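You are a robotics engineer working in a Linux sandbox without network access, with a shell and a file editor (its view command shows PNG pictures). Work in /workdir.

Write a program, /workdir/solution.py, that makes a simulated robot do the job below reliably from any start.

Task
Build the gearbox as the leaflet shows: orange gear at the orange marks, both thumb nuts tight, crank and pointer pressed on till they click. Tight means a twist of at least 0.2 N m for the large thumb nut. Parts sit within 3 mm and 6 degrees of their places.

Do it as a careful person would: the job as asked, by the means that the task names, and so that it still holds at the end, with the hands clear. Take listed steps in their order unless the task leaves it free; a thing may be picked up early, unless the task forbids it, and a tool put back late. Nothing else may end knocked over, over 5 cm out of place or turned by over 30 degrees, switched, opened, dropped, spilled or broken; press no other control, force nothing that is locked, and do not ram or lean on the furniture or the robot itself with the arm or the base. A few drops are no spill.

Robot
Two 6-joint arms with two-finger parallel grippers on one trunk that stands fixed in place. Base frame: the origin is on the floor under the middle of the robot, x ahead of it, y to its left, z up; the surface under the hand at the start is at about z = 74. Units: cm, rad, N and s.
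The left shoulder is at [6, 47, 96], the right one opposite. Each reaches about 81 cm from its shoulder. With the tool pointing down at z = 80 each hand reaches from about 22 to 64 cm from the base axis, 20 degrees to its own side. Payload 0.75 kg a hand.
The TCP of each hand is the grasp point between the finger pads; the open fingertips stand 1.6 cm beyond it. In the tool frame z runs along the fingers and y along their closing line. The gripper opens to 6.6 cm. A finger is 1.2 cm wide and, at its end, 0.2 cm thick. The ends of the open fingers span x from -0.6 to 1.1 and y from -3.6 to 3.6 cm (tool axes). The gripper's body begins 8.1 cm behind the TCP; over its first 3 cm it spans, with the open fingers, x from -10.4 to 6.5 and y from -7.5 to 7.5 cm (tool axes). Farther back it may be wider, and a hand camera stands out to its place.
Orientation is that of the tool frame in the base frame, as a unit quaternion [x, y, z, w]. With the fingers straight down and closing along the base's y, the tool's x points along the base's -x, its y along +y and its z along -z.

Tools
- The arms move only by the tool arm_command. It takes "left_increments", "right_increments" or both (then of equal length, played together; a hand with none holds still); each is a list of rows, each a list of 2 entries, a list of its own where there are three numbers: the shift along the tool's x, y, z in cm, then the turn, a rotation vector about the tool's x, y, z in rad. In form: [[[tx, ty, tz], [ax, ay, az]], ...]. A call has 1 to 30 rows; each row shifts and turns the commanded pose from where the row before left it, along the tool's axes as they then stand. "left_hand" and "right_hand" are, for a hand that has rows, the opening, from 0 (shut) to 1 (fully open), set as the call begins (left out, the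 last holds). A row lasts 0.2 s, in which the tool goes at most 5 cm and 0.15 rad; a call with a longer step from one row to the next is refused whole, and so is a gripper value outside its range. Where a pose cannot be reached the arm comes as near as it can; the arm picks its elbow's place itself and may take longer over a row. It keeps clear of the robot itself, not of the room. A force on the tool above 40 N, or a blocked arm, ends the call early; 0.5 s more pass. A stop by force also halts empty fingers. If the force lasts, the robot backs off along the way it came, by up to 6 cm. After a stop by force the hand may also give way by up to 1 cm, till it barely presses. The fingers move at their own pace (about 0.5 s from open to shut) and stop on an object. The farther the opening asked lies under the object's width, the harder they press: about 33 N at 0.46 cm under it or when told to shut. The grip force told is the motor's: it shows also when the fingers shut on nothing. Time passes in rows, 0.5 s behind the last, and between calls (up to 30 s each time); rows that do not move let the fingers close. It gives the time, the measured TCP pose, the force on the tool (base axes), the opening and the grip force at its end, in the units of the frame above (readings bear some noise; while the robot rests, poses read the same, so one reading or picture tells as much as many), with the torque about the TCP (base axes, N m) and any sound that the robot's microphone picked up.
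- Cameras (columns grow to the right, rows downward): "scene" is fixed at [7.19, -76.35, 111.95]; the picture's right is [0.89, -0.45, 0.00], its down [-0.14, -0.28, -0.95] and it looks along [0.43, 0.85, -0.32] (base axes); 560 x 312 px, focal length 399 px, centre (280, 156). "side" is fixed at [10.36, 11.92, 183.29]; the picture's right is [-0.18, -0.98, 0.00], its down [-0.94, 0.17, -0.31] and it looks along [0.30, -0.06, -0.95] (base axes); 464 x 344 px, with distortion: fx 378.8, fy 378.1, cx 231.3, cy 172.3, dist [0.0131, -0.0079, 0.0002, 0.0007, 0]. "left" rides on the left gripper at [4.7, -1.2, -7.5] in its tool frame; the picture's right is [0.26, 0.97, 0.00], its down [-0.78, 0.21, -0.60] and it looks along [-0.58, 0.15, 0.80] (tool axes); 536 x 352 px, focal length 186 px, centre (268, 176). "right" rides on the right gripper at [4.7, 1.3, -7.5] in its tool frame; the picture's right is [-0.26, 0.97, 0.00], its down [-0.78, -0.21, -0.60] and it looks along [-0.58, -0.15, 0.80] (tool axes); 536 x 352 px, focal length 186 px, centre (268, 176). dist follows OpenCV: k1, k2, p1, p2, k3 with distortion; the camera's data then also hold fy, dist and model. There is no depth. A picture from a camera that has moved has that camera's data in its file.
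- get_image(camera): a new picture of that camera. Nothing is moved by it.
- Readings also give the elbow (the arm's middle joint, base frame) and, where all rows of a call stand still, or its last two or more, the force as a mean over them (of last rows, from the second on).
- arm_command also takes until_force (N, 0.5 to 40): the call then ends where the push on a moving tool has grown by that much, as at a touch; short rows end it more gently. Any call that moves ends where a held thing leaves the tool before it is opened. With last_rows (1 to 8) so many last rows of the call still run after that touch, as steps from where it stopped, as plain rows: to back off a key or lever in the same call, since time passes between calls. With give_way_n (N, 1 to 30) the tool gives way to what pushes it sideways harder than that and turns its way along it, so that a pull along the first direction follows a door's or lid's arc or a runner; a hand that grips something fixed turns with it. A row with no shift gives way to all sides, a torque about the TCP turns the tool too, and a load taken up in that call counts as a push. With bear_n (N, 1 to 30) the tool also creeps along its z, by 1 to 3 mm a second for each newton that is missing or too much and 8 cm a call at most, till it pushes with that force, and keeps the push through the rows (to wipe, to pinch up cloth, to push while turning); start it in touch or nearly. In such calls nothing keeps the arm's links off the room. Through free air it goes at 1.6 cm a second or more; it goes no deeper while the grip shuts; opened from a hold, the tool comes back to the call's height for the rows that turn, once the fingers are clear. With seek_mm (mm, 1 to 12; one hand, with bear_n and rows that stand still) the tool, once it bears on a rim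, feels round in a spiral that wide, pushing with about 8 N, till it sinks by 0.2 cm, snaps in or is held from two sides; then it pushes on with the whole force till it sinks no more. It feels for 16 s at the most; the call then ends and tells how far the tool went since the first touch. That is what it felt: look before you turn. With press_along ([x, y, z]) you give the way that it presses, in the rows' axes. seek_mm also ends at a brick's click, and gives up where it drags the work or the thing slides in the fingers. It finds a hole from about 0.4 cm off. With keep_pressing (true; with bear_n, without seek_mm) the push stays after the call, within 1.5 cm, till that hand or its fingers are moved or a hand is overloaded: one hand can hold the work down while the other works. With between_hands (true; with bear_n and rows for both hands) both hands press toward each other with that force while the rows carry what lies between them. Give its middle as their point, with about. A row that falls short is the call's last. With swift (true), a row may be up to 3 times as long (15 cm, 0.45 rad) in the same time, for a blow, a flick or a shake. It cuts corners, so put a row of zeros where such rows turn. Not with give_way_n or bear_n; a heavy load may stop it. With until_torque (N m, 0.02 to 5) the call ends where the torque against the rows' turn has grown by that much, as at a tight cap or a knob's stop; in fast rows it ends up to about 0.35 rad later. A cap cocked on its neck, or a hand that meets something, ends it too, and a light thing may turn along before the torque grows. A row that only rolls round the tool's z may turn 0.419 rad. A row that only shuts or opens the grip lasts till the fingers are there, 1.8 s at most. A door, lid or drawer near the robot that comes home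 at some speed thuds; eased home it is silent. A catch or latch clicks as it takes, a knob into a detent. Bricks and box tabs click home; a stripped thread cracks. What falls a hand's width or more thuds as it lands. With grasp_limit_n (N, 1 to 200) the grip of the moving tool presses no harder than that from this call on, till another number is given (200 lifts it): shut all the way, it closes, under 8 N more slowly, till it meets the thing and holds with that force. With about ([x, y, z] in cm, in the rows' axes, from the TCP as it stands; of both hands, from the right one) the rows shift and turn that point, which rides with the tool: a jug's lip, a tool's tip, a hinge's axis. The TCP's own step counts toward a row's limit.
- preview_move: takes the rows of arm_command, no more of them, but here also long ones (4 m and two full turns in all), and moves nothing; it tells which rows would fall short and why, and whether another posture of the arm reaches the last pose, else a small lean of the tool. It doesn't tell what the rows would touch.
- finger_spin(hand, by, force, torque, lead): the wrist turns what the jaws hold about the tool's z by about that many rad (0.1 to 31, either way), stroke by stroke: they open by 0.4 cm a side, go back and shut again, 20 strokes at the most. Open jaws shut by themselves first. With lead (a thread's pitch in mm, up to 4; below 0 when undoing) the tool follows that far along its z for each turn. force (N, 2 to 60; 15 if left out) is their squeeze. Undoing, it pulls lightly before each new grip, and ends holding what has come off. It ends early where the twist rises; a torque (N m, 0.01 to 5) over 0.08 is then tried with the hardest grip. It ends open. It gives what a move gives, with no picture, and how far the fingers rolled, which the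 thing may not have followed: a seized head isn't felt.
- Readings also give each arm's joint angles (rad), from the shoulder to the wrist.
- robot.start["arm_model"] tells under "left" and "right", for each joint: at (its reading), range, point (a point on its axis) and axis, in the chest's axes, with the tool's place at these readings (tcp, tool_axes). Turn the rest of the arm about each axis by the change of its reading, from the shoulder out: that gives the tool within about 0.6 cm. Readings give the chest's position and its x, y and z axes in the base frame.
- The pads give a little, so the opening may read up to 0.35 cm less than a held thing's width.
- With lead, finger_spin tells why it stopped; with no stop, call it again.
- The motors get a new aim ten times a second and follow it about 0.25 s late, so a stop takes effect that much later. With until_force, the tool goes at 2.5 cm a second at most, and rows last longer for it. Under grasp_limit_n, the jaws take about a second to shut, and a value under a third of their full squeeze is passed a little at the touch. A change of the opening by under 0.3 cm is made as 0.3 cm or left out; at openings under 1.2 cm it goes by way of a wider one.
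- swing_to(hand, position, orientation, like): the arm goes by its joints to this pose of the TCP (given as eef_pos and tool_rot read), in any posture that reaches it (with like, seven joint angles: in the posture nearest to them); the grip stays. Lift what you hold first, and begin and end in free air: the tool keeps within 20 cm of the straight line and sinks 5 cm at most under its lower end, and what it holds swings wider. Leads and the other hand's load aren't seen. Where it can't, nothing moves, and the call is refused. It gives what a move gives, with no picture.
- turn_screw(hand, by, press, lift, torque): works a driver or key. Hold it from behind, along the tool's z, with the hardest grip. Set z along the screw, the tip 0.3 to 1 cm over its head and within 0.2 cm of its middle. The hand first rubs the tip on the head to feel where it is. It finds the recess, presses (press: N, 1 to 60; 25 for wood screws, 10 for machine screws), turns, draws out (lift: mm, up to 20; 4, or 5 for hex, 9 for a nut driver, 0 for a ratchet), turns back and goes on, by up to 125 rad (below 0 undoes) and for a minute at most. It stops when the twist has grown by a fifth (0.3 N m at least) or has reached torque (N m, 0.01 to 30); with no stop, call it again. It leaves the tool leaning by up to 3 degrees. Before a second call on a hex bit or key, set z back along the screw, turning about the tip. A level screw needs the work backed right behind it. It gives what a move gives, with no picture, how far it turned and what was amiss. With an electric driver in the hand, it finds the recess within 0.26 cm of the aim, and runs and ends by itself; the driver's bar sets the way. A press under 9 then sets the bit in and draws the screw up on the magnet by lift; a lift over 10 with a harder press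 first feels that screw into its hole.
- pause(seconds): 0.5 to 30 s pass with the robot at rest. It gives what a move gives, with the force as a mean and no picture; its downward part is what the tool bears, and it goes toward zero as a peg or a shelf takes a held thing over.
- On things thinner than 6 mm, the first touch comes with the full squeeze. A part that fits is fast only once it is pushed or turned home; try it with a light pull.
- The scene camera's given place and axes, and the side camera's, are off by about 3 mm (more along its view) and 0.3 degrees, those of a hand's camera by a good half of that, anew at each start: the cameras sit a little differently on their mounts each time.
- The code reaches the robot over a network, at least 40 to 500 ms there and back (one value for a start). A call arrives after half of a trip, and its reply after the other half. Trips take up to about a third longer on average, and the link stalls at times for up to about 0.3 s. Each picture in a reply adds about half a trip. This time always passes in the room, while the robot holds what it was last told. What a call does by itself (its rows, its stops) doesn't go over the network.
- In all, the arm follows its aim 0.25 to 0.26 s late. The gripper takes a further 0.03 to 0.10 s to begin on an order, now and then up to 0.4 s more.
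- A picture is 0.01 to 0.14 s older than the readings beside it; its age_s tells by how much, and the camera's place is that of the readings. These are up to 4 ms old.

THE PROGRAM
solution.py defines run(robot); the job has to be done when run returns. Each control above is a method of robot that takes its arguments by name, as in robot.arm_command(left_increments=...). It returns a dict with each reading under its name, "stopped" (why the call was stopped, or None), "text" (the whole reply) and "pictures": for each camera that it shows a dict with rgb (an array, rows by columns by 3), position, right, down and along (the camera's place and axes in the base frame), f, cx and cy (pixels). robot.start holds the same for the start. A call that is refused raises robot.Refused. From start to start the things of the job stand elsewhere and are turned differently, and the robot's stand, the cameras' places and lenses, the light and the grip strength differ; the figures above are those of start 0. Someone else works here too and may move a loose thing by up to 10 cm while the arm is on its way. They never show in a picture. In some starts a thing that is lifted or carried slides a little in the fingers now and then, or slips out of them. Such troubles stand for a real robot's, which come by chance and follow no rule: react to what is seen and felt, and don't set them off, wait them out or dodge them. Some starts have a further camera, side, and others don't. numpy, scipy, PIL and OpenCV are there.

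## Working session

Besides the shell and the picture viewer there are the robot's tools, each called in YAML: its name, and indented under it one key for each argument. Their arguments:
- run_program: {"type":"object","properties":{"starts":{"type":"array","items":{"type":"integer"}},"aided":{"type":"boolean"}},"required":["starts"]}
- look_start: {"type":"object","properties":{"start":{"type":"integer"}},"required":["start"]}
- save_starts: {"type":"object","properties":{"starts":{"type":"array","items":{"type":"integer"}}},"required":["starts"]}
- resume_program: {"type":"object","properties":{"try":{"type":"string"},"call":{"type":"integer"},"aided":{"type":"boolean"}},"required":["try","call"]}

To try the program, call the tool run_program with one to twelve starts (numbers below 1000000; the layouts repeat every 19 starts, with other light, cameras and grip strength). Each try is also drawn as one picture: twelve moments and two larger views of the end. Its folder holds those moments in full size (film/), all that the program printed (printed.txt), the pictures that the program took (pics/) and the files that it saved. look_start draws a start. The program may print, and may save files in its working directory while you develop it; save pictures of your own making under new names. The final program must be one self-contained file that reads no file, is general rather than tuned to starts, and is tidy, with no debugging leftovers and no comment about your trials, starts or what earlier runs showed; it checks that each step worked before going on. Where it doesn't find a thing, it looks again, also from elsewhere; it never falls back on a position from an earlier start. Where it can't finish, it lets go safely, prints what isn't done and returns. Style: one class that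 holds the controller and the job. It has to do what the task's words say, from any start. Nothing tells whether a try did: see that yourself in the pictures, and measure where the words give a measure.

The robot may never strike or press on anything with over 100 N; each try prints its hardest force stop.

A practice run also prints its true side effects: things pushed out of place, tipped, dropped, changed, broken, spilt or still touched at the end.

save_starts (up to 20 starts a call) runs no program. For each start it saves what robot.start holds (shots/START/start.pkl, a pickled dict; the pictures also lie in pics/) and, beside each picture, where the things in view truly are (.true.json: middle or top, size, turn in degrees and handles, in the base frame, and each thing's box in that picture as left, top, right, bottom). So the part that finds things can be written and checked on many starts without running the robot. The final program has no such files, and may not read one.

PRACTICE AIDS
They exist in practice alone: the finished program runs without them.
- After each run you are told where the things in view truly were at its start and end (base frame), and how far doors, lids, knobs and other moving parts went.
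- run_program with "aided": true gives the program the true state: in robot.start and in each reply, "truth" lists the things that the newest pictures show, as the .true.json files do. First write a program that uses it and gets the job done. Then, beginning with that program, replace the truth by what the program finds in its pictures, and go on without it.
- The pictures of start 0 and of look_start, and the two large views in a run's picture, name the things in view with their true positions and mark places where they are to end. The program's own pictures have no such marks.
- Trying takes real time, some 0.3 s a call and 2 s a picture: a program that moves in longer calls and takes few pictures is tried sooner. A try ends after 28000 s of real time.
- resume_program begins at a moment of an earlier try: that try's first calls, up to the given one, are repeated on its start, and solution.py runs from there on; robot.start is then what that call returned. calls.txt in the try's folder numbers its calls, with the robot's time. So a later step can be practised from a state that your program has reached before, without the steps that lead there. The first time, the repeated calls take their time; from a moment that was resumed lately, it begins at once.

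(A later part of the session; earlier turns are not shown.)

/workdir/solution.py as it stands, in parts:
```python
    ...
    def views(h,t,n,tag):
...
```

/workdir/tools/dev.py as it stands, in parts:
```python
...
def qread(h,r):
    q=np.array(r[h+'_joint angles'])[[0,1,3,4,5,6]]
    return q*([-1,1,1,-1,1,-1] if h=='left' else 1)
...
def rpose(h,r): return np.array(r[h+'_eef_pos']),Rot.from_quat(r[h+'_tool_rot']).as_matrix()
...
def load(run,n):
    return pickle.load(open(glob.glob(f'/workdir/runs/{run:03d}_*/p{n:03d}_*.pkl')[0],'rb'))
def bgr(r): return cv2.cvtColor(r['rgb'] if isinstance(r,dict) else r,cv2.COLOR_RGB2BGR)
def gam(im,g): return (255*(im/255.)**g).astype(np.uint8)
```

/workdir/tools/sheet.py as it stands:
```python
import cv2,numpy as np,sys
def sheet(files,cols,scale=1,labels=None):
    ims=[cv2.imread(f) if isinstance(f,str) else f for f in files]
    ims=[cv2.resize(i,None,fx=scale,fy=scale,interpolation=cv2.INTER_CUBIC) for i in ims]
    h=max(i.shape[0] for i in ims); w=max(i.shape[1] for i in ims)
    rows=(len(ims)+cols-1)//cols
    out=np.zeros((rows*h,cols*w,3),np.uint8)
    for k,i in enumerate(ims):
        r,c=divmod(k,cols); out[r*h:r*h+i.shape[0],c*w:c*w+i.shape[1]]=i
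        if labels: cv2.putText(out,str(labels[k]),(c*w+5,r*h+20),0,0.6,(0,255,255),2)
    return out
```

View /workdir/view/a.png

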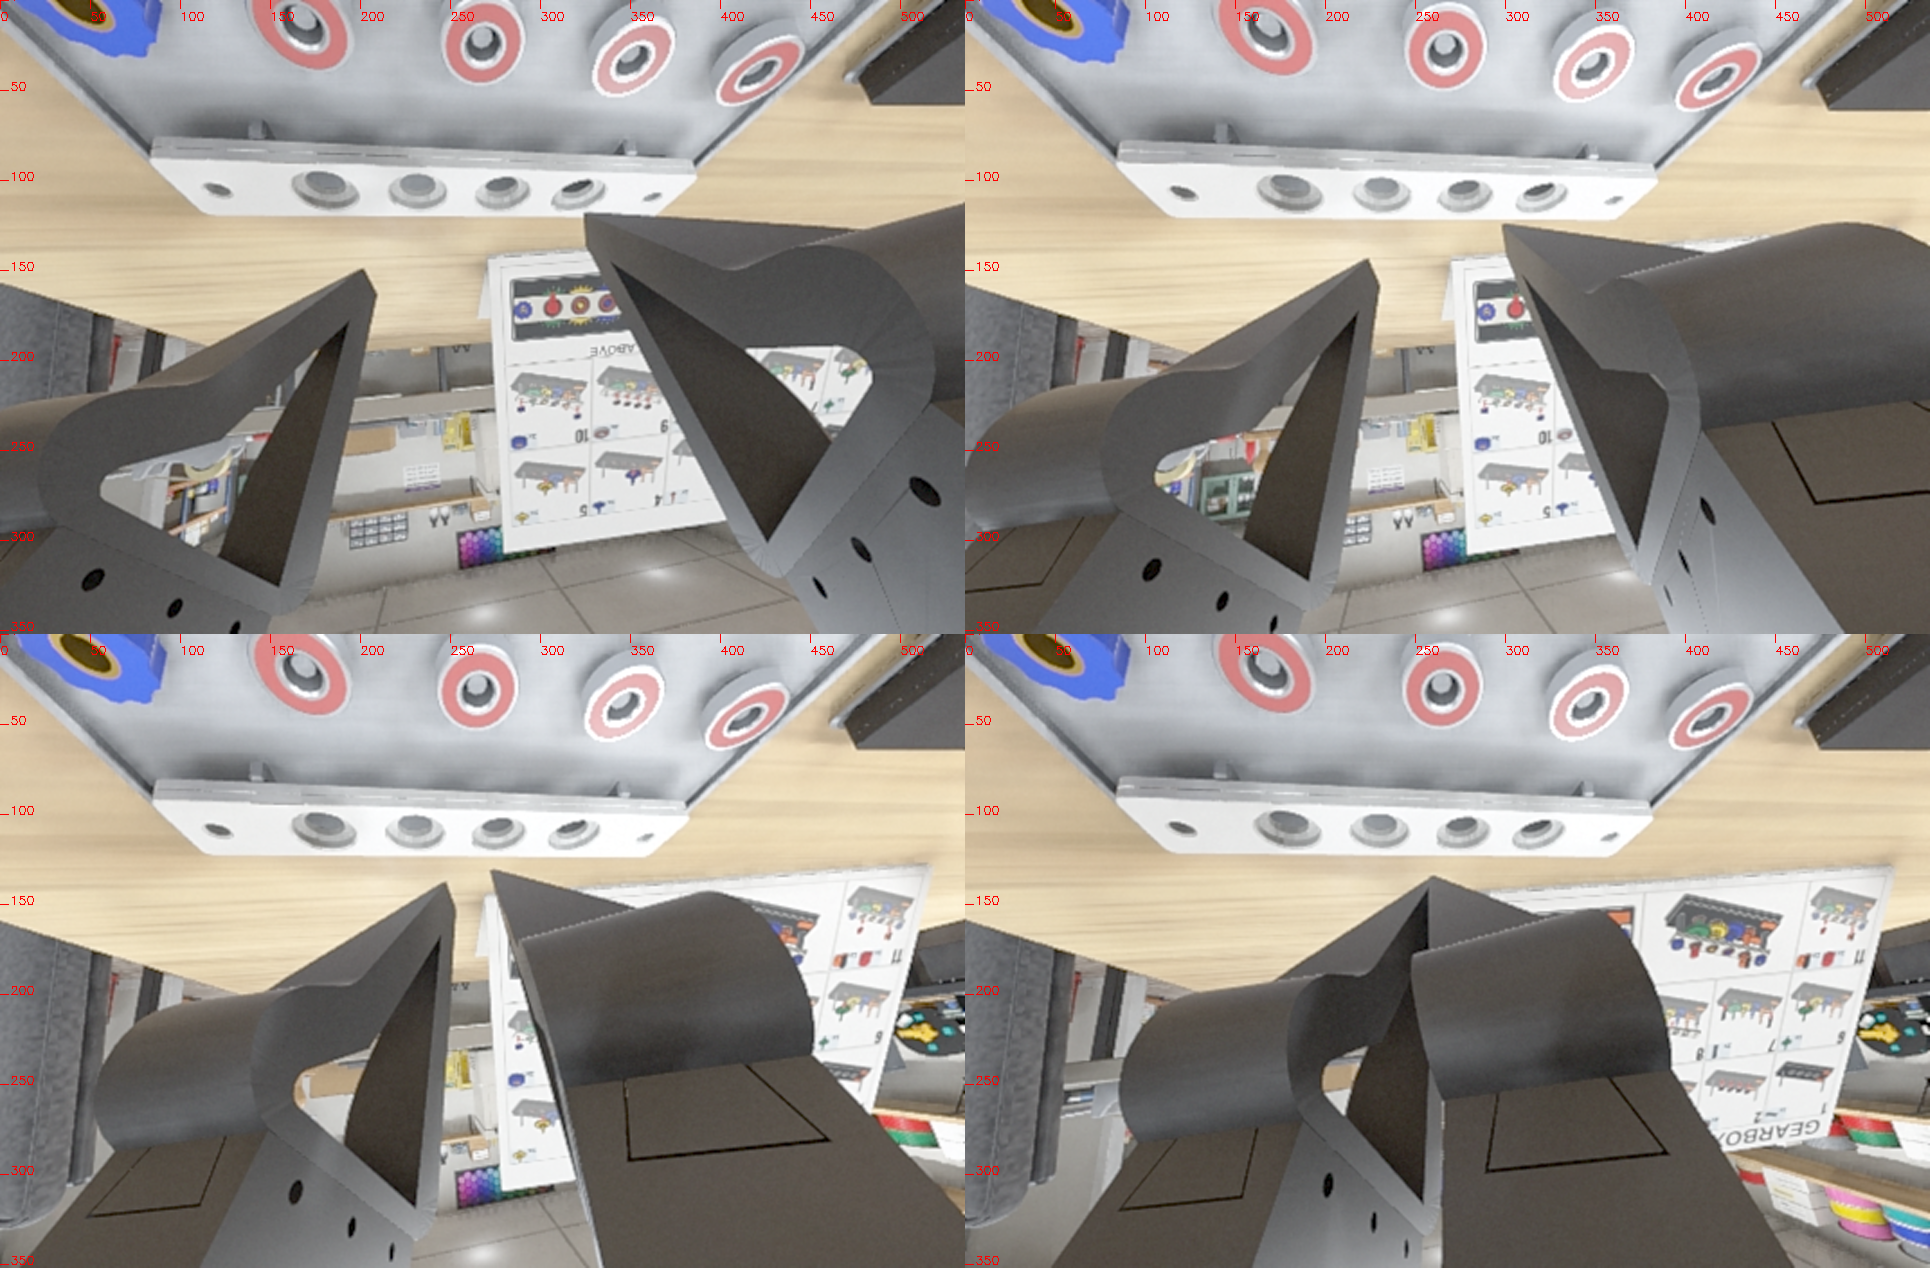

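```bash
cd /workdir; python3 - <<'E'
import sys; sys.path.insert(0,'tools')
from dev import *
r=load(4,36); p,R=rpose('right',r['read'])
C=R.T@np.array([r['right'],r['down'],r['along']]).T; c=R.T@(r['position']-p); print(C,c)
def ray(X,Y): return C@[(X/1.8-268)/r['f'],(Y/1.8-176)/r['f'],1]
def on(X,Y,ax,val):
    d=ray(X,Y); return c+d*(val-c[ax])/d[ax]
Lf=[(362,269),(377,294),(200,382),(105,395),(40,470),(55,530),(280,613),(312,580)]
Rf=[(585,213),(586,243),(735,270),(830,243),(933,370),(925,410),(775,577),(750,555)]
for a,b in zip(Lf,Rf): print(on(*a,1,-3.3),on(*b,1,3.3))
print('closed')
for X,Y in [(1432-965,876-634),(1412-965,956-634),(1443-965,1100-634),(1290-965,1085-634),(1320-965,972-634)]: print(on(X,Y,1,0))
print('outer ends of the bump, closed')
for X,Y,x in [(1598-965,909-634,2.9),(1670-965,1069-634,3.1),(1120-965,1090-634,3.3),(1140-965,1141-634,3.1)]: print(on(X,Y,0,x))
print('outer tip edge')
for X,Y in [(870,230),(230,355)]:
    print([on(X,Y,1,np.sign(X-400)*y) for y in (4,4.5,5)])
E
```

```text
[[-0.257 -0.777 -0.575]
 [ 0.966 -0.205 -0.154]
 [ 0.002 -0.596  0.803]] [ 4.693  1.309 -7.626]
[ 1.072 -3.3    1.022] [0.695 3.3   1.942]
[ 0.124 -3.3    1.106] [-0.369  3.3    2.164]
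[ 2.369 -3.3   -4.5  ] [ 2.515  3.3   -4.7  ]
[ 3.03  -3.3   -5.267] [ 3.2    3.3   -5.543]
[ 2.909 -3.3   -6.033] [ 2.826  3.3   -6.356]
[ 2.445 -3.3   -6.349] [ 2.581  3.3   -6.433]
[-0.847 -3.3   -6.252] [-0.572  3.3   -6.346]
[-1.323 -3.3   -5.725] [-0.93   3.3   -6.023]
closed
[1.361 0.    0.38 ]
[ 1.874  0.    -3.631]
[ 0.05   0.    -4.909]
[ 3.244  0.    -6.56 ]
[ 3.406  0.    -5.758]
outer ends of the bump, closed
[ 2.9    2.233 -4.975]
[ 3.1    1.958 -6.7  ]
[ 3.3   -1.245 -6.434]
[ 3.1   -1.057 -6.682]
outer tip edge
[array([ 2.919,  4.   , -5.091]), array([ 2.589,  4.5  , -4.62 ]), array([ 2.259,  5.   , -4.148])]
[array([ 1.944, -4.   , -3.333]), array([ 1.685, -4.5  , -2.928]), array([ 1.426, -5.   , -2.524])]
```

```bash
cd /workdir; python3 - <<'E'
import sys; sys.path.insert(0,'tools')
from dev import *; from sheet import *
ims=[]
for s in range(19):
    st=pickle.load(open(f'shots/{s}/start.pkl','rb'))
    for h in('left','right'):
        rgb=cv2.GaussianBlur(st['pictures'][h]['rgb'],(0,0),.8)[:150].astype('f')+4
        x=np.log(rgb[...,0]/rgb[...,1]); y=np.log(rgb[...,1]/rgb[...,2]); ok=rgb.max(2)>60
        if h=='left' or s<5:
            im=np.full((300,320,3),255,np.uint8)
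            cv2.line(im,(120,0),(120,300),(200,200,200)); cv2.line(im,(0,180),(320,180),(200,200,200))
            for t in (-1,-.5,.5,1,1.5): cv2.circle(im,(int(120+t*100),180),2,(0,0,0)); cv2.circle(im,(120,int(180-t*80)),2,(0,0,0))
            U=np.clip(120+x[ok]*100,0,319).astype(int); V=np.clip(180-y[ok]*80,0,299).astype(int); im[V,U]=np.clip(rgb[ok][:,::-1]-4,0,255)
            ims.append(im)
        w=(x>.05)&(x<.35)&(y>.15)&(y<.7)&ok
        print(s,h[0],np.median(rgb[w],0)-4,'%.2f %.2f'%(np.median(x[w]),np.median(y[w])),end=' | ' if h=='left' else '\n')
cv2.imwrite('view/a.png',sheet(ims,6,1))
E
```

```text
0 l [201. 172. 126.] 0.15 0.31 | 0 r [176. 151. 112.] 0.15 0.29
1 l [211. 183. 128.] 0.14 0.34 | 1 r [193. 168. 119.] 0.13 0.32
2 l [236. 205. 149.] 0.14 0.29 | 2 r [230. 201. 147.] 0.13 0.29
3 l [225. 192. 129.] 0.15 0.38 | 3 r [237. 204. 141.] 0.13 0.34
4 l [194. 163. 119.] 0.17 0.31 | 4 r [195. 164. 115.] 0.16 0.34
5 l [220. 203. 153.] 0.08 0.27 | 5 r [222. 194. 138.] 0.13 0.33
6 l [234. 196. 140.] 0.17 0.32 | 6 r [203. 157. 111.] 0.23 0.37
7 l [206. 172. 116.] 0.17 0.38 | 7 r [198. 162. 116.] 0.17 0.37
8 l [195. 164. 120.] 0.17 0.30 | 8 r [188. 161. 118.] 0.15 0.30
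9 l [212. 192. 142.] 0.10 0.29 | 9 r [208. 181. 134.] 0.13 0.29
10 l [168. 136.  94.] 0.20 0.36 | 10 r [207. 181. 135.] 0.14 0.28
11 l [229. 193. 142.] 0.17 0.30 | 11 r [190. 173. 131.] 0.09 0.28
12 l [177. 152. 112.] 0.15 0.30 | 12 r [194. 166. 118.] 0.15 0.33
13 l [227. 180. 116.] 0.22 0.42 | 13 r [188. 152. 104.] 0.20 0.39
14 l [190. 155. 100.] 0.19 0.43 | 14 r [202. 166. 113.] 0.18 0.40
15 l [211. 176. 125.] 0.18 0.33 | 15 r [210. 177. 126.] 0.16 0.33
16 l [230. 204. 150.] 0.12 0.29 | 16 r [253. 225. 164.] 0.12 0.29
17 l [239. 204. 155.] 0.16 0.26 | 17 r [244. 213. 162.] 0.13 0.28
18 l [245. 220. 163.] 0.10 0.29 | 18 r [221. 194. 143.] 0.13 0.29
```

View /workdir/view/a.png

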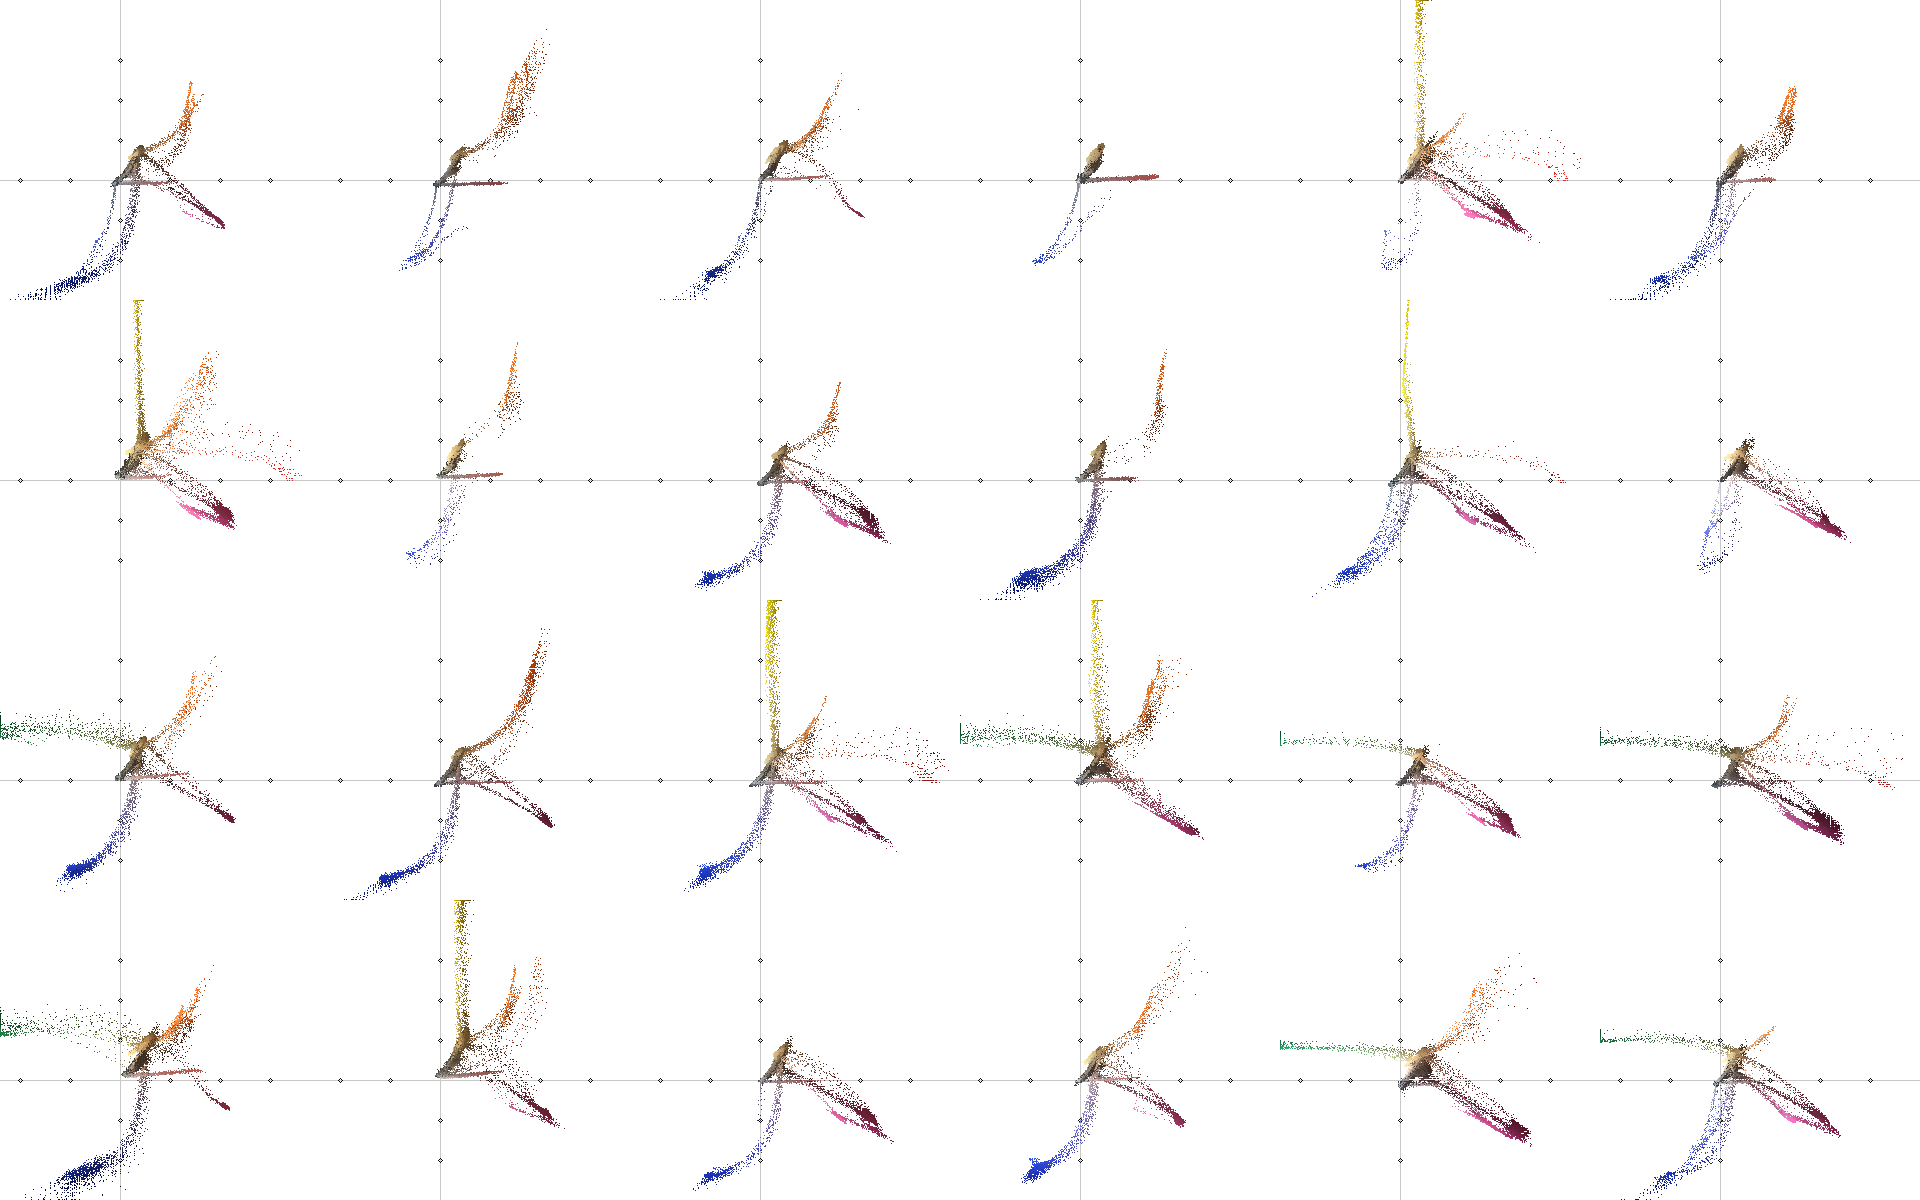

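```bash
mkdir -p /workdir/src; cd /workdir; cat > src/geo.py <<'E'
from types import SimpleNamespace as Record

import cv2
import numpy as np
from scipy.spatial import ConvexHull
from scipy.spatial.transform import Rotation

cv2.setNumThreads(1)
UP = np.array([0., 0., 1.])


def turn(vector):
    """Rotation matrix of a rotation vector."""
    return cv2.Rodrigues(np.asarray(vector, float).reshape(3))[0]


def turn_vector(rot):
    return Rotation.from_matrix(rot).as_rotvec()


def frame(place=(0, 0, 0), rot=None):
    out = np.eye(4)
    out[:3, 3] = place
    if rot is not None:
        out[:3, :3] = rot
    return out


def twist(six):
    return frame(six[:3], turn(six[3:]))


def inverse(f):
    return frame(-f[:3, :3].T @ f[:3, 3], f[:3, :3].T)


def apply(f, points):
    return np.asarray(points) @ f[:3, :3].T + f[:3, 3]


def ring(radius, centre=(0, 0), count=24):
    angle = np.arange(count) * 2 * np.pi / count
    radius = radius * (1 + np.pi ** 2 / (3 * count ** 2))
    return np.add(centre, radius * np.c_[np.cos(angle), np.sin(angle)])


def rounded(half_length, half_width, radius, centre=(0, 0)):
    corner = ring(radius, count=16)
    points = [corner + [x, y * (half_width - radius)]
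              for x in np.linspace(radius - half_length, half_length - radius, 7) for y in (-1, 1)]
    points = np.vstack(points)
    outer = (np.abs(points[:, 0]) > half_length - radius - 1e-6) | (np.abs(points[:, 1]) > half_width - 1e-3)
    return points[outer & (np.abs(points[:, 1]) > half_width - radius - 1e-6)] + centre


def solid(colour, *layers, sign=1, sigma=1., hides=True):
    """Convex hull of outlines, each given as (points, height)."""
    points = np.vstack([np.c_[outline, np.full(len(outline), z)] for outline, z in layers])
    flat = len(layers) == 1
    planes = None if flat or not hides else np.unique(ConvexHull(points).equations.round(5), axis=0)
    return Record(points=points, planes=planes, colour=colour, sign=sign, sigma=sigma, flat=flat)


def cylinder(colour, radius, low, high, centre=(0, 0), chamfer=(0, 0), **more):
    layers = [(ring(radius, centre), low + chamfer[0]), (ring(radius, centre), high - chamfer[1])]
    layers += [(ring(radius - c, centre), z) for c, z in zip(chamfer, (low, high)) if c]
    return solid(colour, *layers, **more)


def ramp(value, low, high):
    return np.clip((value - low) / (high - low), 0, 1)


WOOD = np.array([210., 181., 131.])


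def wood_gain(rgb):
    """Gains per channel that bring the table top in a picture to its standard colour."""
    pixels = rgb[::3, ::3].reshape(-1, 3).astype(float) + 4
    x, y = np.log(pixels[:, 0] / pixels[:, 1]), np.log(pixels[:, 1] / pixels[:, 2])
    wood = (x > .03) & (x < .35) & (y > .18) & (y < .6) & (pixels[:, 0] > 110) & (pixels[:, 0] < 256)
    return (WOOD + 4) / np.median(pixels[wood], axis=0) if wood.sum() > 400 else None


def colour_maps(rgb):
    """For each colour a picture that is higher on things of that colour than around them."""
    r, g, b = cv2.split(cv2.log(cv2.GaussianBlur(rgb, (0, 0), .8) + 6))
    x, y = r - g, g - b
    lit = ramp(np.maximum(r, np.maximum(g, b)), 3.3, 3.7)
    return {
        'orange': lit * ramp(x, .25, .5) * ramp(y - .35 * x, .1, .3),
        'yellow': lit * ramp(y, .5, .85) * ramp(x, .42, .3) * ramp(x, -.35, -.2),
        'green': lit * ramp(x, -.08, -.45) * ramp(y, -.15, .05),
        'blue': lit * ramp(y, -.15, -.6) * ramp(x, .25, .1),
        'red': lit * ramp(x, .35, .75) * ramp(y - .35 * x, .15, -.05) * ramp(y, -.3, -.18),
        'seal': lit * ramp(x - np.abs(y), .03, .3),
        'dark': -1.2 * r,
        'white': 2.5 * b,
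    }


def project(view, points):
    """Pixels of points that are given in the camera's frame."""
    return view.f * points[:, :2] / np.maximum(points[:, 2:], .05) + view.centre


def pick(picture, pixels):
    pixels = pixels.astype(np.float32)
    return cv2.remap(picture, pixels[..., 0], pixels[..., 1], cv2.INTER_LINEAR, borderMode=cv2.BORDER_REPLICATE)


def hull(view, points):
    """The corners of a convex thing's outline: their numbers and their pixels."""
    ahead = np.flatnonzero(points[:, 2] > .8)
    if len(ahead) < 3:
        return ahead[:0], np.zeros((0, 2))
    pixels = project(view, points[ahead])
    order = cv2.convexHull(pixels.astype(np.float32), returnPoints=False)[:, 0]
    return ahead[order], pixels[order]


def fill(mask, pixels, value=1):
    if len(pixels) > 2:
        cv2.fillConvexPoly(mask, np.round(np.clip(pixels, -2e4, 2e4) * 8).astype(np.int32), value, shift=3)


def outline(view, solids, to_camera, step=3.):
    """Points on the outline of a thing: in its own frame, with their normals in the picture."""
    shapes, filled = [], {}
    for part in solids:
        if part.colour is not None:
            order, pixels = hull(view, apply(to_camera, part.points))
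            if len(order) > 2 and not (part.flat and (to_camera[:3, 2] @ apply(to_camera, part.points[0])) > 0):
                shapes.append((part, order, pixels))
                if not part.flat:
                    fill(filled.setdefault(part.colour, np.zeros(view.free.shape, np.uint8)), pixels, 255)
    rows = []
    for part, order, pixels in shapes:
        side = np.roll(pixels, -1, 0) - pixels
        length = np.linalg.norm(side, axis=1) + 1e-9
        ends = np.cumsum(length)
        at = np.arange(step / 2, min(ends[-1], 6000), step)
        k = np.searchsorted(ends, at)
        share = 1 - (ends[k] - at) / length[k]
        first, second = part.points[order[k]], part.points[np.roll(order, -1)[k]]
        depth = apply(to_camera, first)[:, 2], apply(to_camera, second)[:, 2]
        weight = (share * depth[0] / (share * depth[0] + (1 - share) * depth[1]))[:, None]
        pixel = pixels[k] + share[:, None] * side[k]
        normal = side[k][:, ::-1] * [1, -1] / length[k][:, None]
        keep = (pixel > 3).all(1) & (pixel < np.array(view.free.shape[::-1]) - 4).all(1)
        if keep.any() and not part.flat:
            keep &= pick(filled[part.colour], (pixel + 1.8 * normal)[None])[0] < 100
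        count = keep.sum()
        rows.append(((first + weight * (second - first))[keep], part.sign * normal[keep],
                     np.full(count, part.colour), np.full(count, part.sigma)))
    if not rows:
        return Record(points=np.zeros((0, 3)), normals=np.zeros((0, 2)), colours=np.zeros(0, str), sigmas=np.zeros(0))
    return Record(**dict(zip(('points', 'normals', 'colours', 'sigmas'), map(np.concatenate, zip(*rows)))))


def select(record, keep):
    return Record(**{name: value[keep] for name, value in vars(record).items()})


def hidden(solids, eye, points, margin=0.):
    """Which of the points lie behind one of the solids, seen from the eye (all in the solids' frame)."""
    out = np.zeros(len(points), bool)
    rays = points - eye
    for part in solids:
        if part.planes is not None:
            slope = rays @ part.planes[:, :3].T
            with np.errstate(divide='ignore', invalid='ignore'):
                cross = (margin - part.planes[:, 3] - part.planes[:, :3] @ eye) / slope
            enter = np.where(slope < 0, cross, 0).max(1)
            leave = np.where(slope >= 0, cross, 1).min(1)
            out |= (enter < np.minimum(leave, .975)) & (enter > 0)
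    return out


def find_edges(view, pixels, normals, colours, reach):
    """How far along its normal each point's edge lies, and how clear it is."""
    offsets = np.arange(-reach - 4, reach + 5.)
    along = normals[:, ::-1] * [1, -1]
    lines = pixels[:, None] + offsets[None, :, None] * normals[:, None]
    level = np.zeros(lines.shape[:2], np.float32)
    for colour in set(colours):
        mine = colours == colour
        level[mine] = pick(view.maps[colour], lines[mine])
    score = (level[:, 2:-6] + level[:, 3:-5] - level[:, 5:-3] - level[:, 6:-2]) / 2
    free = pick(view.free, lines) > 200
    score = np.minimum(score, .9) * (free[:, 4:-4] & free[:, 2:-6] & free[:, 6:-2]) + .01 * score
    best = np.argmax(score * np.exp(-.5 * (offsets[4:-4] / reach) ** 2), 1)
    rows = np.arange(len(pixels))
    clear, coarse = score[rows, best], offsets[4:-4][best]
    fine = np.arange(-3, 3.1, .5)
    lines = pixels[:, None] + (coarse[:, None] + fine)[..., None] * normals[:, None]
    rgb = sum(pick(view.rgb, lines + shift * along[:, None]) for shift in (-.7, .7))
    change = rgb[:, 1:4].sum(1) - rgb[:, -4:-1].sum(1)
    slope = np.maximum(np.einsum('nkc,nc->nk', rgb[:, :-2] - rgb[:, 2:], change), 0)
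    slope = np.maximum(slope - .5 * slope.max(1, keepdims=True), 0) + 1e-9
    return coarse + slope @ fine[1:-1] / slope.sum(1), clear
E
cat > tools/vis.py <<'E'
import sys; sys.path.insert(0,'/workdir/tools'); sys.path.insert(0,'/workdir/src')
from dev import *
from sheet import *
from geo import *
from scipy.optimize import least_squares
def finger_solids(opening,g=None):
    out=[]
    for s in (-1,1):
        y=opening/2
        for pts in ([(.9,0,1.55),(-.1,0,1.55),(.9,.25,1.55),(-.1,.25,1.55),(2.6,0,-4.9),(2.6,1.9,-4.9),(-1.3,0,-5.9),(-1.3,1.9,-5.9)],
                    [(x,yy,z) for x,z in [(2.4,-4.5),(3.05,-5.2),(3.2,-5.7),(2.9,-6.3),(2.4,-6.5),(-.8,-6.3)] for yy in (0,2.0)],
                    [(x,yy,z) for x,z in [(2.6,-6.3),(2.2,-8),(-.6,-8),(-.6,-6.3)] for yy in (0,2.0)]):
            P=np.array(pts,float); P[:,1]=s*(P[:,1]+y); out.append(P)
    return out
def mkview(r,h=None,read=None):
    h=h or r['cam']; read=read or r['read']
    v=Record(f=r['f'],centre=np.array([r['cx'],r['cy']])-.5,hand=h)
    g=wood_gain(r['rgb']); g=np.ones(3) if g is None else g
    v.raw=r['rgb']; v.rgb=(r['rgb']*g).astype(np.float32); v.maps=colour_maps(v.rgb)
    v.cam=frame(r['position'],Rotation.from_matrix(np.array([r['right'],r['down'],r['along']]).T).as_matrix())
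    v.tool=frame(*rpose(h,read)); v.mount=inverse(v.tool)@v.cam; v.opening=read[h+'_opening']; v.q=qread(h,read)
    m=np.zeros(r['rgb'].shape[:2],np.uint8)
    for P in finger_solids(v.opening): fill(m,hull(v,apply(inverse(v.mount),P))[1],255)
    v.fingers=m; m=cv2.dilate(m,np.ones((9,9),np.uint8)); m[240:]=255; v.free=255-m
    return v
def draw(v,items,scale=3,crop=(0,0,536,240),g=.7):
    im=cv2.resize(gam(bgr(v.raw),g),None,fx=scale,fy=scale,interpolation=cv2.INTER_CUBIC)
    for px,col in items:
        for p in px: cv2.circle(im,tuple(np.round((p+.5)*scale*8-4).astype(int)),8,col,-1,cv2.LINE_AA,3)
    x0,y0,x1,y1=[int(c*scale) for c in crop]; return im[y0:y1,x0:x1]
E
python3 - <<'E'
import sys; sys.path.insert(0,'tools')
from vis import *
ims=[]
for run,n in [(4,36),(4,38),(4,41),(4,2)]:
    v=mkview(load(run,n)); c=cv2.findContours(v.fingers,cv2.RETR_LIST,cv2.CHAIN_APPROX_NONE)[0]
    ims.append(draw(v,[(np.vstack(c)[::3,0].astype(float),(0,0,255))],1.8,(0,60,536,352)))
cv2.imwrite('view/a.png',sheet(ims,2))
E
```

```text
(no output)
```

View /workdir/view/a.png

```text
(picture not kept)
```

```bash
cd /workdir; cat >> tools/vis.py <<'E'

def sdist(view,part,tc,e):
    o,px=hull(view,apply(tc,part.points))
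    if len(px)<3: return np.zeros(len(e))
    s=np.roll(px,-1,0)-px; L=np.linalg.norm(s,axis=1); k=L>1e-4; n=s[k][:,::-1]*[1,-1]/L[k][:,None]
    return ((e[:,None]-px[k][None])*n[None]).sum(2).max(1)
def measure(view,solids,tc,reach,step=3.,others=(),minclear=.15):
    "per solid: found edge pixels"
    for k,s in enumerate(solids): s._sig=s.sigma; s.sigma=float(k)
    o=outline(view,solids,tc,step)
    for s in solids: s.sigma=s._sig
    if not len(o.points): return {},np.zeros((0,2))
    eye=inverse(tc)[:3,3]; keep=~hidden(solids,eye,o.points,-.02)
    for so,tco in others:
        rel=inverse(tco)@tc; keep&=~hidden(so,inverse(tco)[:3,3],apply(rel,o.points),.15)
    o=select(o,keep); px=project(view,apply(tc,o.points))
    if not len(px): return {},px
    d,c=find_edges(view,px,o.normals,o.colours,reach); e=px+d[:,None]*o.normals; ok=c>minclear
    return {int(k):e[ok&(o.sigmas==k)] for k in set(o.sigmas[ok])},px
def bundle(views,build,g0,gs,poses,tc_of,ps,reaches,verbose=True,step=3.,others=None):
    """g: shape parameters (prior sigma gs); poses: per view parameters (prior sigma ps); tc_of(i,x)"""
    g=np.array(g0,float); g0=g.copy(); gs=np.array(gs,float); X=[np.array(p,float) for p in poses]; ps=np.array(ps,float); m=len(ps); G=len(g)
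    for reach in reaches:
        M=[measure(v,build(g,i),tc_of(i,X[i]),reach,step,others(i,X[i]) if others else ())[0] for i,v in enumerate(views)]
        def res(i,so,x):
            tc=tc_of(i,x); return np.concatenate([sdist(views[i],so[k],tc,e)/so[k].sigma for k,e in M[i].items()]+[np.zeros(0)])
        for it in range(2):
            H=np.zeros((G+m*len(views),)*2); b=np.zeros(len(H)); H[:G,:G]=np.diag(1/np.maximum(gs,1e-6)**2); b[:G]=-(g-g0)/np.maximum(gs,1e-6)**2; R=[]
            cache={}
            def B(j,i):
                key=(j,getattr(views[i],'key',0))
                if key not in cache: cache[key]=build(g+(np.eye(G)[j]*2e-3 if j>=0 else 0),i)
                return cache[key]
            for i in range(len(views)):
                so=B(-1,i); r=res(i,so,X[i]); R.append(r)
                J=[(res(i,B(j,i),X[i])-r)/2e-3 if gs[j]>0 else 0*r for j in range(G)]+[(res(i,so,X[i]+np.eye(m)[j]*2e-4)-r)/2e-4 for j in range(m)]
                J=np.array(J).T.reshape(len(r),G+m); c=max(.5,reach/5); w=1/(1+(r/c)**2)/c**2*.25
                idx=np.r_[np.arange(G),G+m*i+np.arange(m)]
                H[np.ix_(idx,idx)]+=J.T@(J*w[:,None]); b[idx]-=J.T@(w*r)
                H[idx[G:],idx[G:]]+=1/ps**2; b[idx[G:]]-=X[i]/ps**2
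            d=np.linalg.solve(H,b); g+=d[:G]
            for i in range(len(views)): X[i]+=d[G+m*i:G+m*i+m]
        if verbose: print(reach,'med|r|',round(float(np.median(np.abs(np.concatenate(R)))),3),g)
    return g,X,M,R,np.sqrt(np.diag(np.linalg.inv(H)))
def overlay(v,solids,tc,M,scale=3,crop=(0,0,536,240),others=()):
    px=measure(v,solids,tc,3,3.,others)[1]
    return draw(v,[(np.vstack(list(M.values())+[np.zeros((0,2))]),(0,255,0)),(px,(0,0,255))],scale,crop)
E
cat > /tmp/fing.py <<'E'
import sys; sys.path.insert(0,'tools')
from vis import *
V=[]
for s in range(19):
    st=pickle.load(open(f'shots/{s}/start.pkl','rb'))
    for h in('left','right'): V.append(mkview(st['pictures'][h],h,st))
for n in (36,37,38,39,40,41): V.append(mkview(load(4,n)))
for v in V:
    v.free[:]=0; v.key=v.opening
    for s in(-1,1):
        c=project(v,apply(inverse(v.mount),np.array([[.4,s*v.opening/2,1.5]])))[0]; cv2.circle(v.free,tuple(c.astype(int)),60 if v.opening>3 else 35,255,-1)
    v.maps={'dark':v.maps['dark']}; v.rgb=v.rgb.astype(np.float32)
def build(g,i):
    xa,xb,z,t,xo,yo,xf,yi=g; out=[]
    for s in(-1,1):
        P=np.array([(xa,yi,z),(xb,yi,z),(xa,t,z),(xb,t,z),(xo,0,-4.5),(xo,yo,-4.5),(xf,0,-4.5),(xf,yo,-4.5)],float); P[:,1]=s*(P[:,1]+V[i].opening/2)
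        out.append(Record(points=P,planes=None,colour='dark',sign=1,sigma=1.,flat=False))
    return out
tc=lambda i,x: inverse(twist(np.r_[x,0,0,0])@V[i].mount)
g,X,M,R,sd=bundle(V,build,[.9,-.1,1.55,.2,2.4,1.8,-1.,0],[.5,.5,.3,.1,.5,.5,.5,.1],[np.zeros(3)]*len(V),tc,[.15]*3,[14,10,6,4,3])
print(sd[:8])
for i,v in enumerate(V): 
    if i<12 or i>=38: print(v.hand,v.mount[:3,3],X[i],v.mount[:3,3]+X[i],len(R[i]),np.median(np.abs(R[i])).round(2))
X=np.array(X); print(X[:38:2].mean(0),X[1:38:2].mean(0),X[:38].std(0))
cv2.imwrite('view/a.png',sheet([overlay(V[i],build(g,i),tc(i,X[i]),M[i],3,(130,90,410,220)) for i in (0,7,24,38,40,43)],2))
E
python3 /tmp/fing.py
```

```text
14 med|r| 0.947 [ 0.84  -0.109  1.607  0.181  2.27   2.205 -1.238  0.013]
10 med|r| 0.454 [ 0.868 -0.076  1.554  0.157  2.253  2.296 -1.273 -0.006]
6 med|r| 0.307 [ 0.909 -0.032  1.46   0.129  2.227  2.384 -1.286 -0.039]
4 med|r| 0.232 [ 0.953  0.015  1.364  0.088  2.211  2.425 -1.29  -0.072]
3 med|r| 0.191 [ 1.003  0.073  1.246  0.051  2.227  2.358 -1.278 -0.114]
[0.034 0.039 0.063 0.03  0.037 0.099 0.03  0.021]
left [ 4.677 -1.189 -7.41 ] [ 0.023  0.09  -0.098] [ 4.7   -1.099 -7.508] 70 0.12
right [ 4.732  1.302 -7.589] [ 0.071 -0.158 -0.301] [ 4.803  1.144 -7.89 ] 85 0.19
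left [ 4.755 -1.155 -7.445] [ 0.128 -0.164 -0.205] [ 4.883 -1.319 -7.65 ] 72 0.23
right [ 4.712  1.332 -7.6  ] [ 0.126 -0.243 -0.014] [ 4.838  1.089 -7.614] 86 0.2
left [ 4.67  -1.209 -7.469] [-0.057  0.201 -0.137] [ 4.612 -1.008 -7.606] 77 0.15
right [ 4.669  1.266 -7.593] [ 0.222  0.062 -0.072] [ 4.891  1.328 -7.665] 79 0.11
left [ 4.695 -1.198 -7.494] [-0.027 -0.031  0.014] [ 4.669 -1.23  -7.48 ] 72 0.17
right [ 4.734  1.296 -7.587] [-0.158 -0.124  0.19 ] [ 4.576  1.172 -7.396] 72 0.23
left [ 4.898 -1.296 -7.376] [-0.271  0.104 -0.251] [ 4.627 -1.192 -7.627] 75 0.12
right [ 4.734  1.241 -7.597] [-0.125 -0.108  0.292] [ 4.609  1.133 -7.305] 85 0.25
left [ 4.649 -1.205 -7.407] [ 0.237  0.031 -0.266] [ 4.886 -1.174 -7.673] 74 0.36
right [ 4.678  1.273 -7.596] [ 0.099 -0.127  0.152] [ 4.777  1.146 -7.444] 81 0.18
right [ 4.693  1.309 -7.626] [-0.025  0.094  0.105] [ 4.667  1.403 -7.521] 82 0.17
right [ 4.684  1.344 -7.634] [-0.053  0.061  0.207] [ 4.631  1.405 -7.428] 82 0.14
right [ 4.693  1.334 -7.628] [-0.103  0.054  0.293] [ 4.59   1.388 -7.335] 82 0.28
right [ 4.695  1.29  -7.631] [-0.068  0.055  0.184] [ 4.627  1.346 -7.447] 50 0.35
right [ 4.677  1.328 -7.637] [-0.038  0.002  0.142] [ 4.64   1.33  -7.495] 53 0.54
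right [ 4.685  1.31  -7.63 ] [-0.033  0.062  0.052] [ 4.652  1.371 -7.578] 43 0.55
[ 0.008  0.11  -0.117] [ 0.009 -0.064  0.064] [0.145 0.15  0.191]
```

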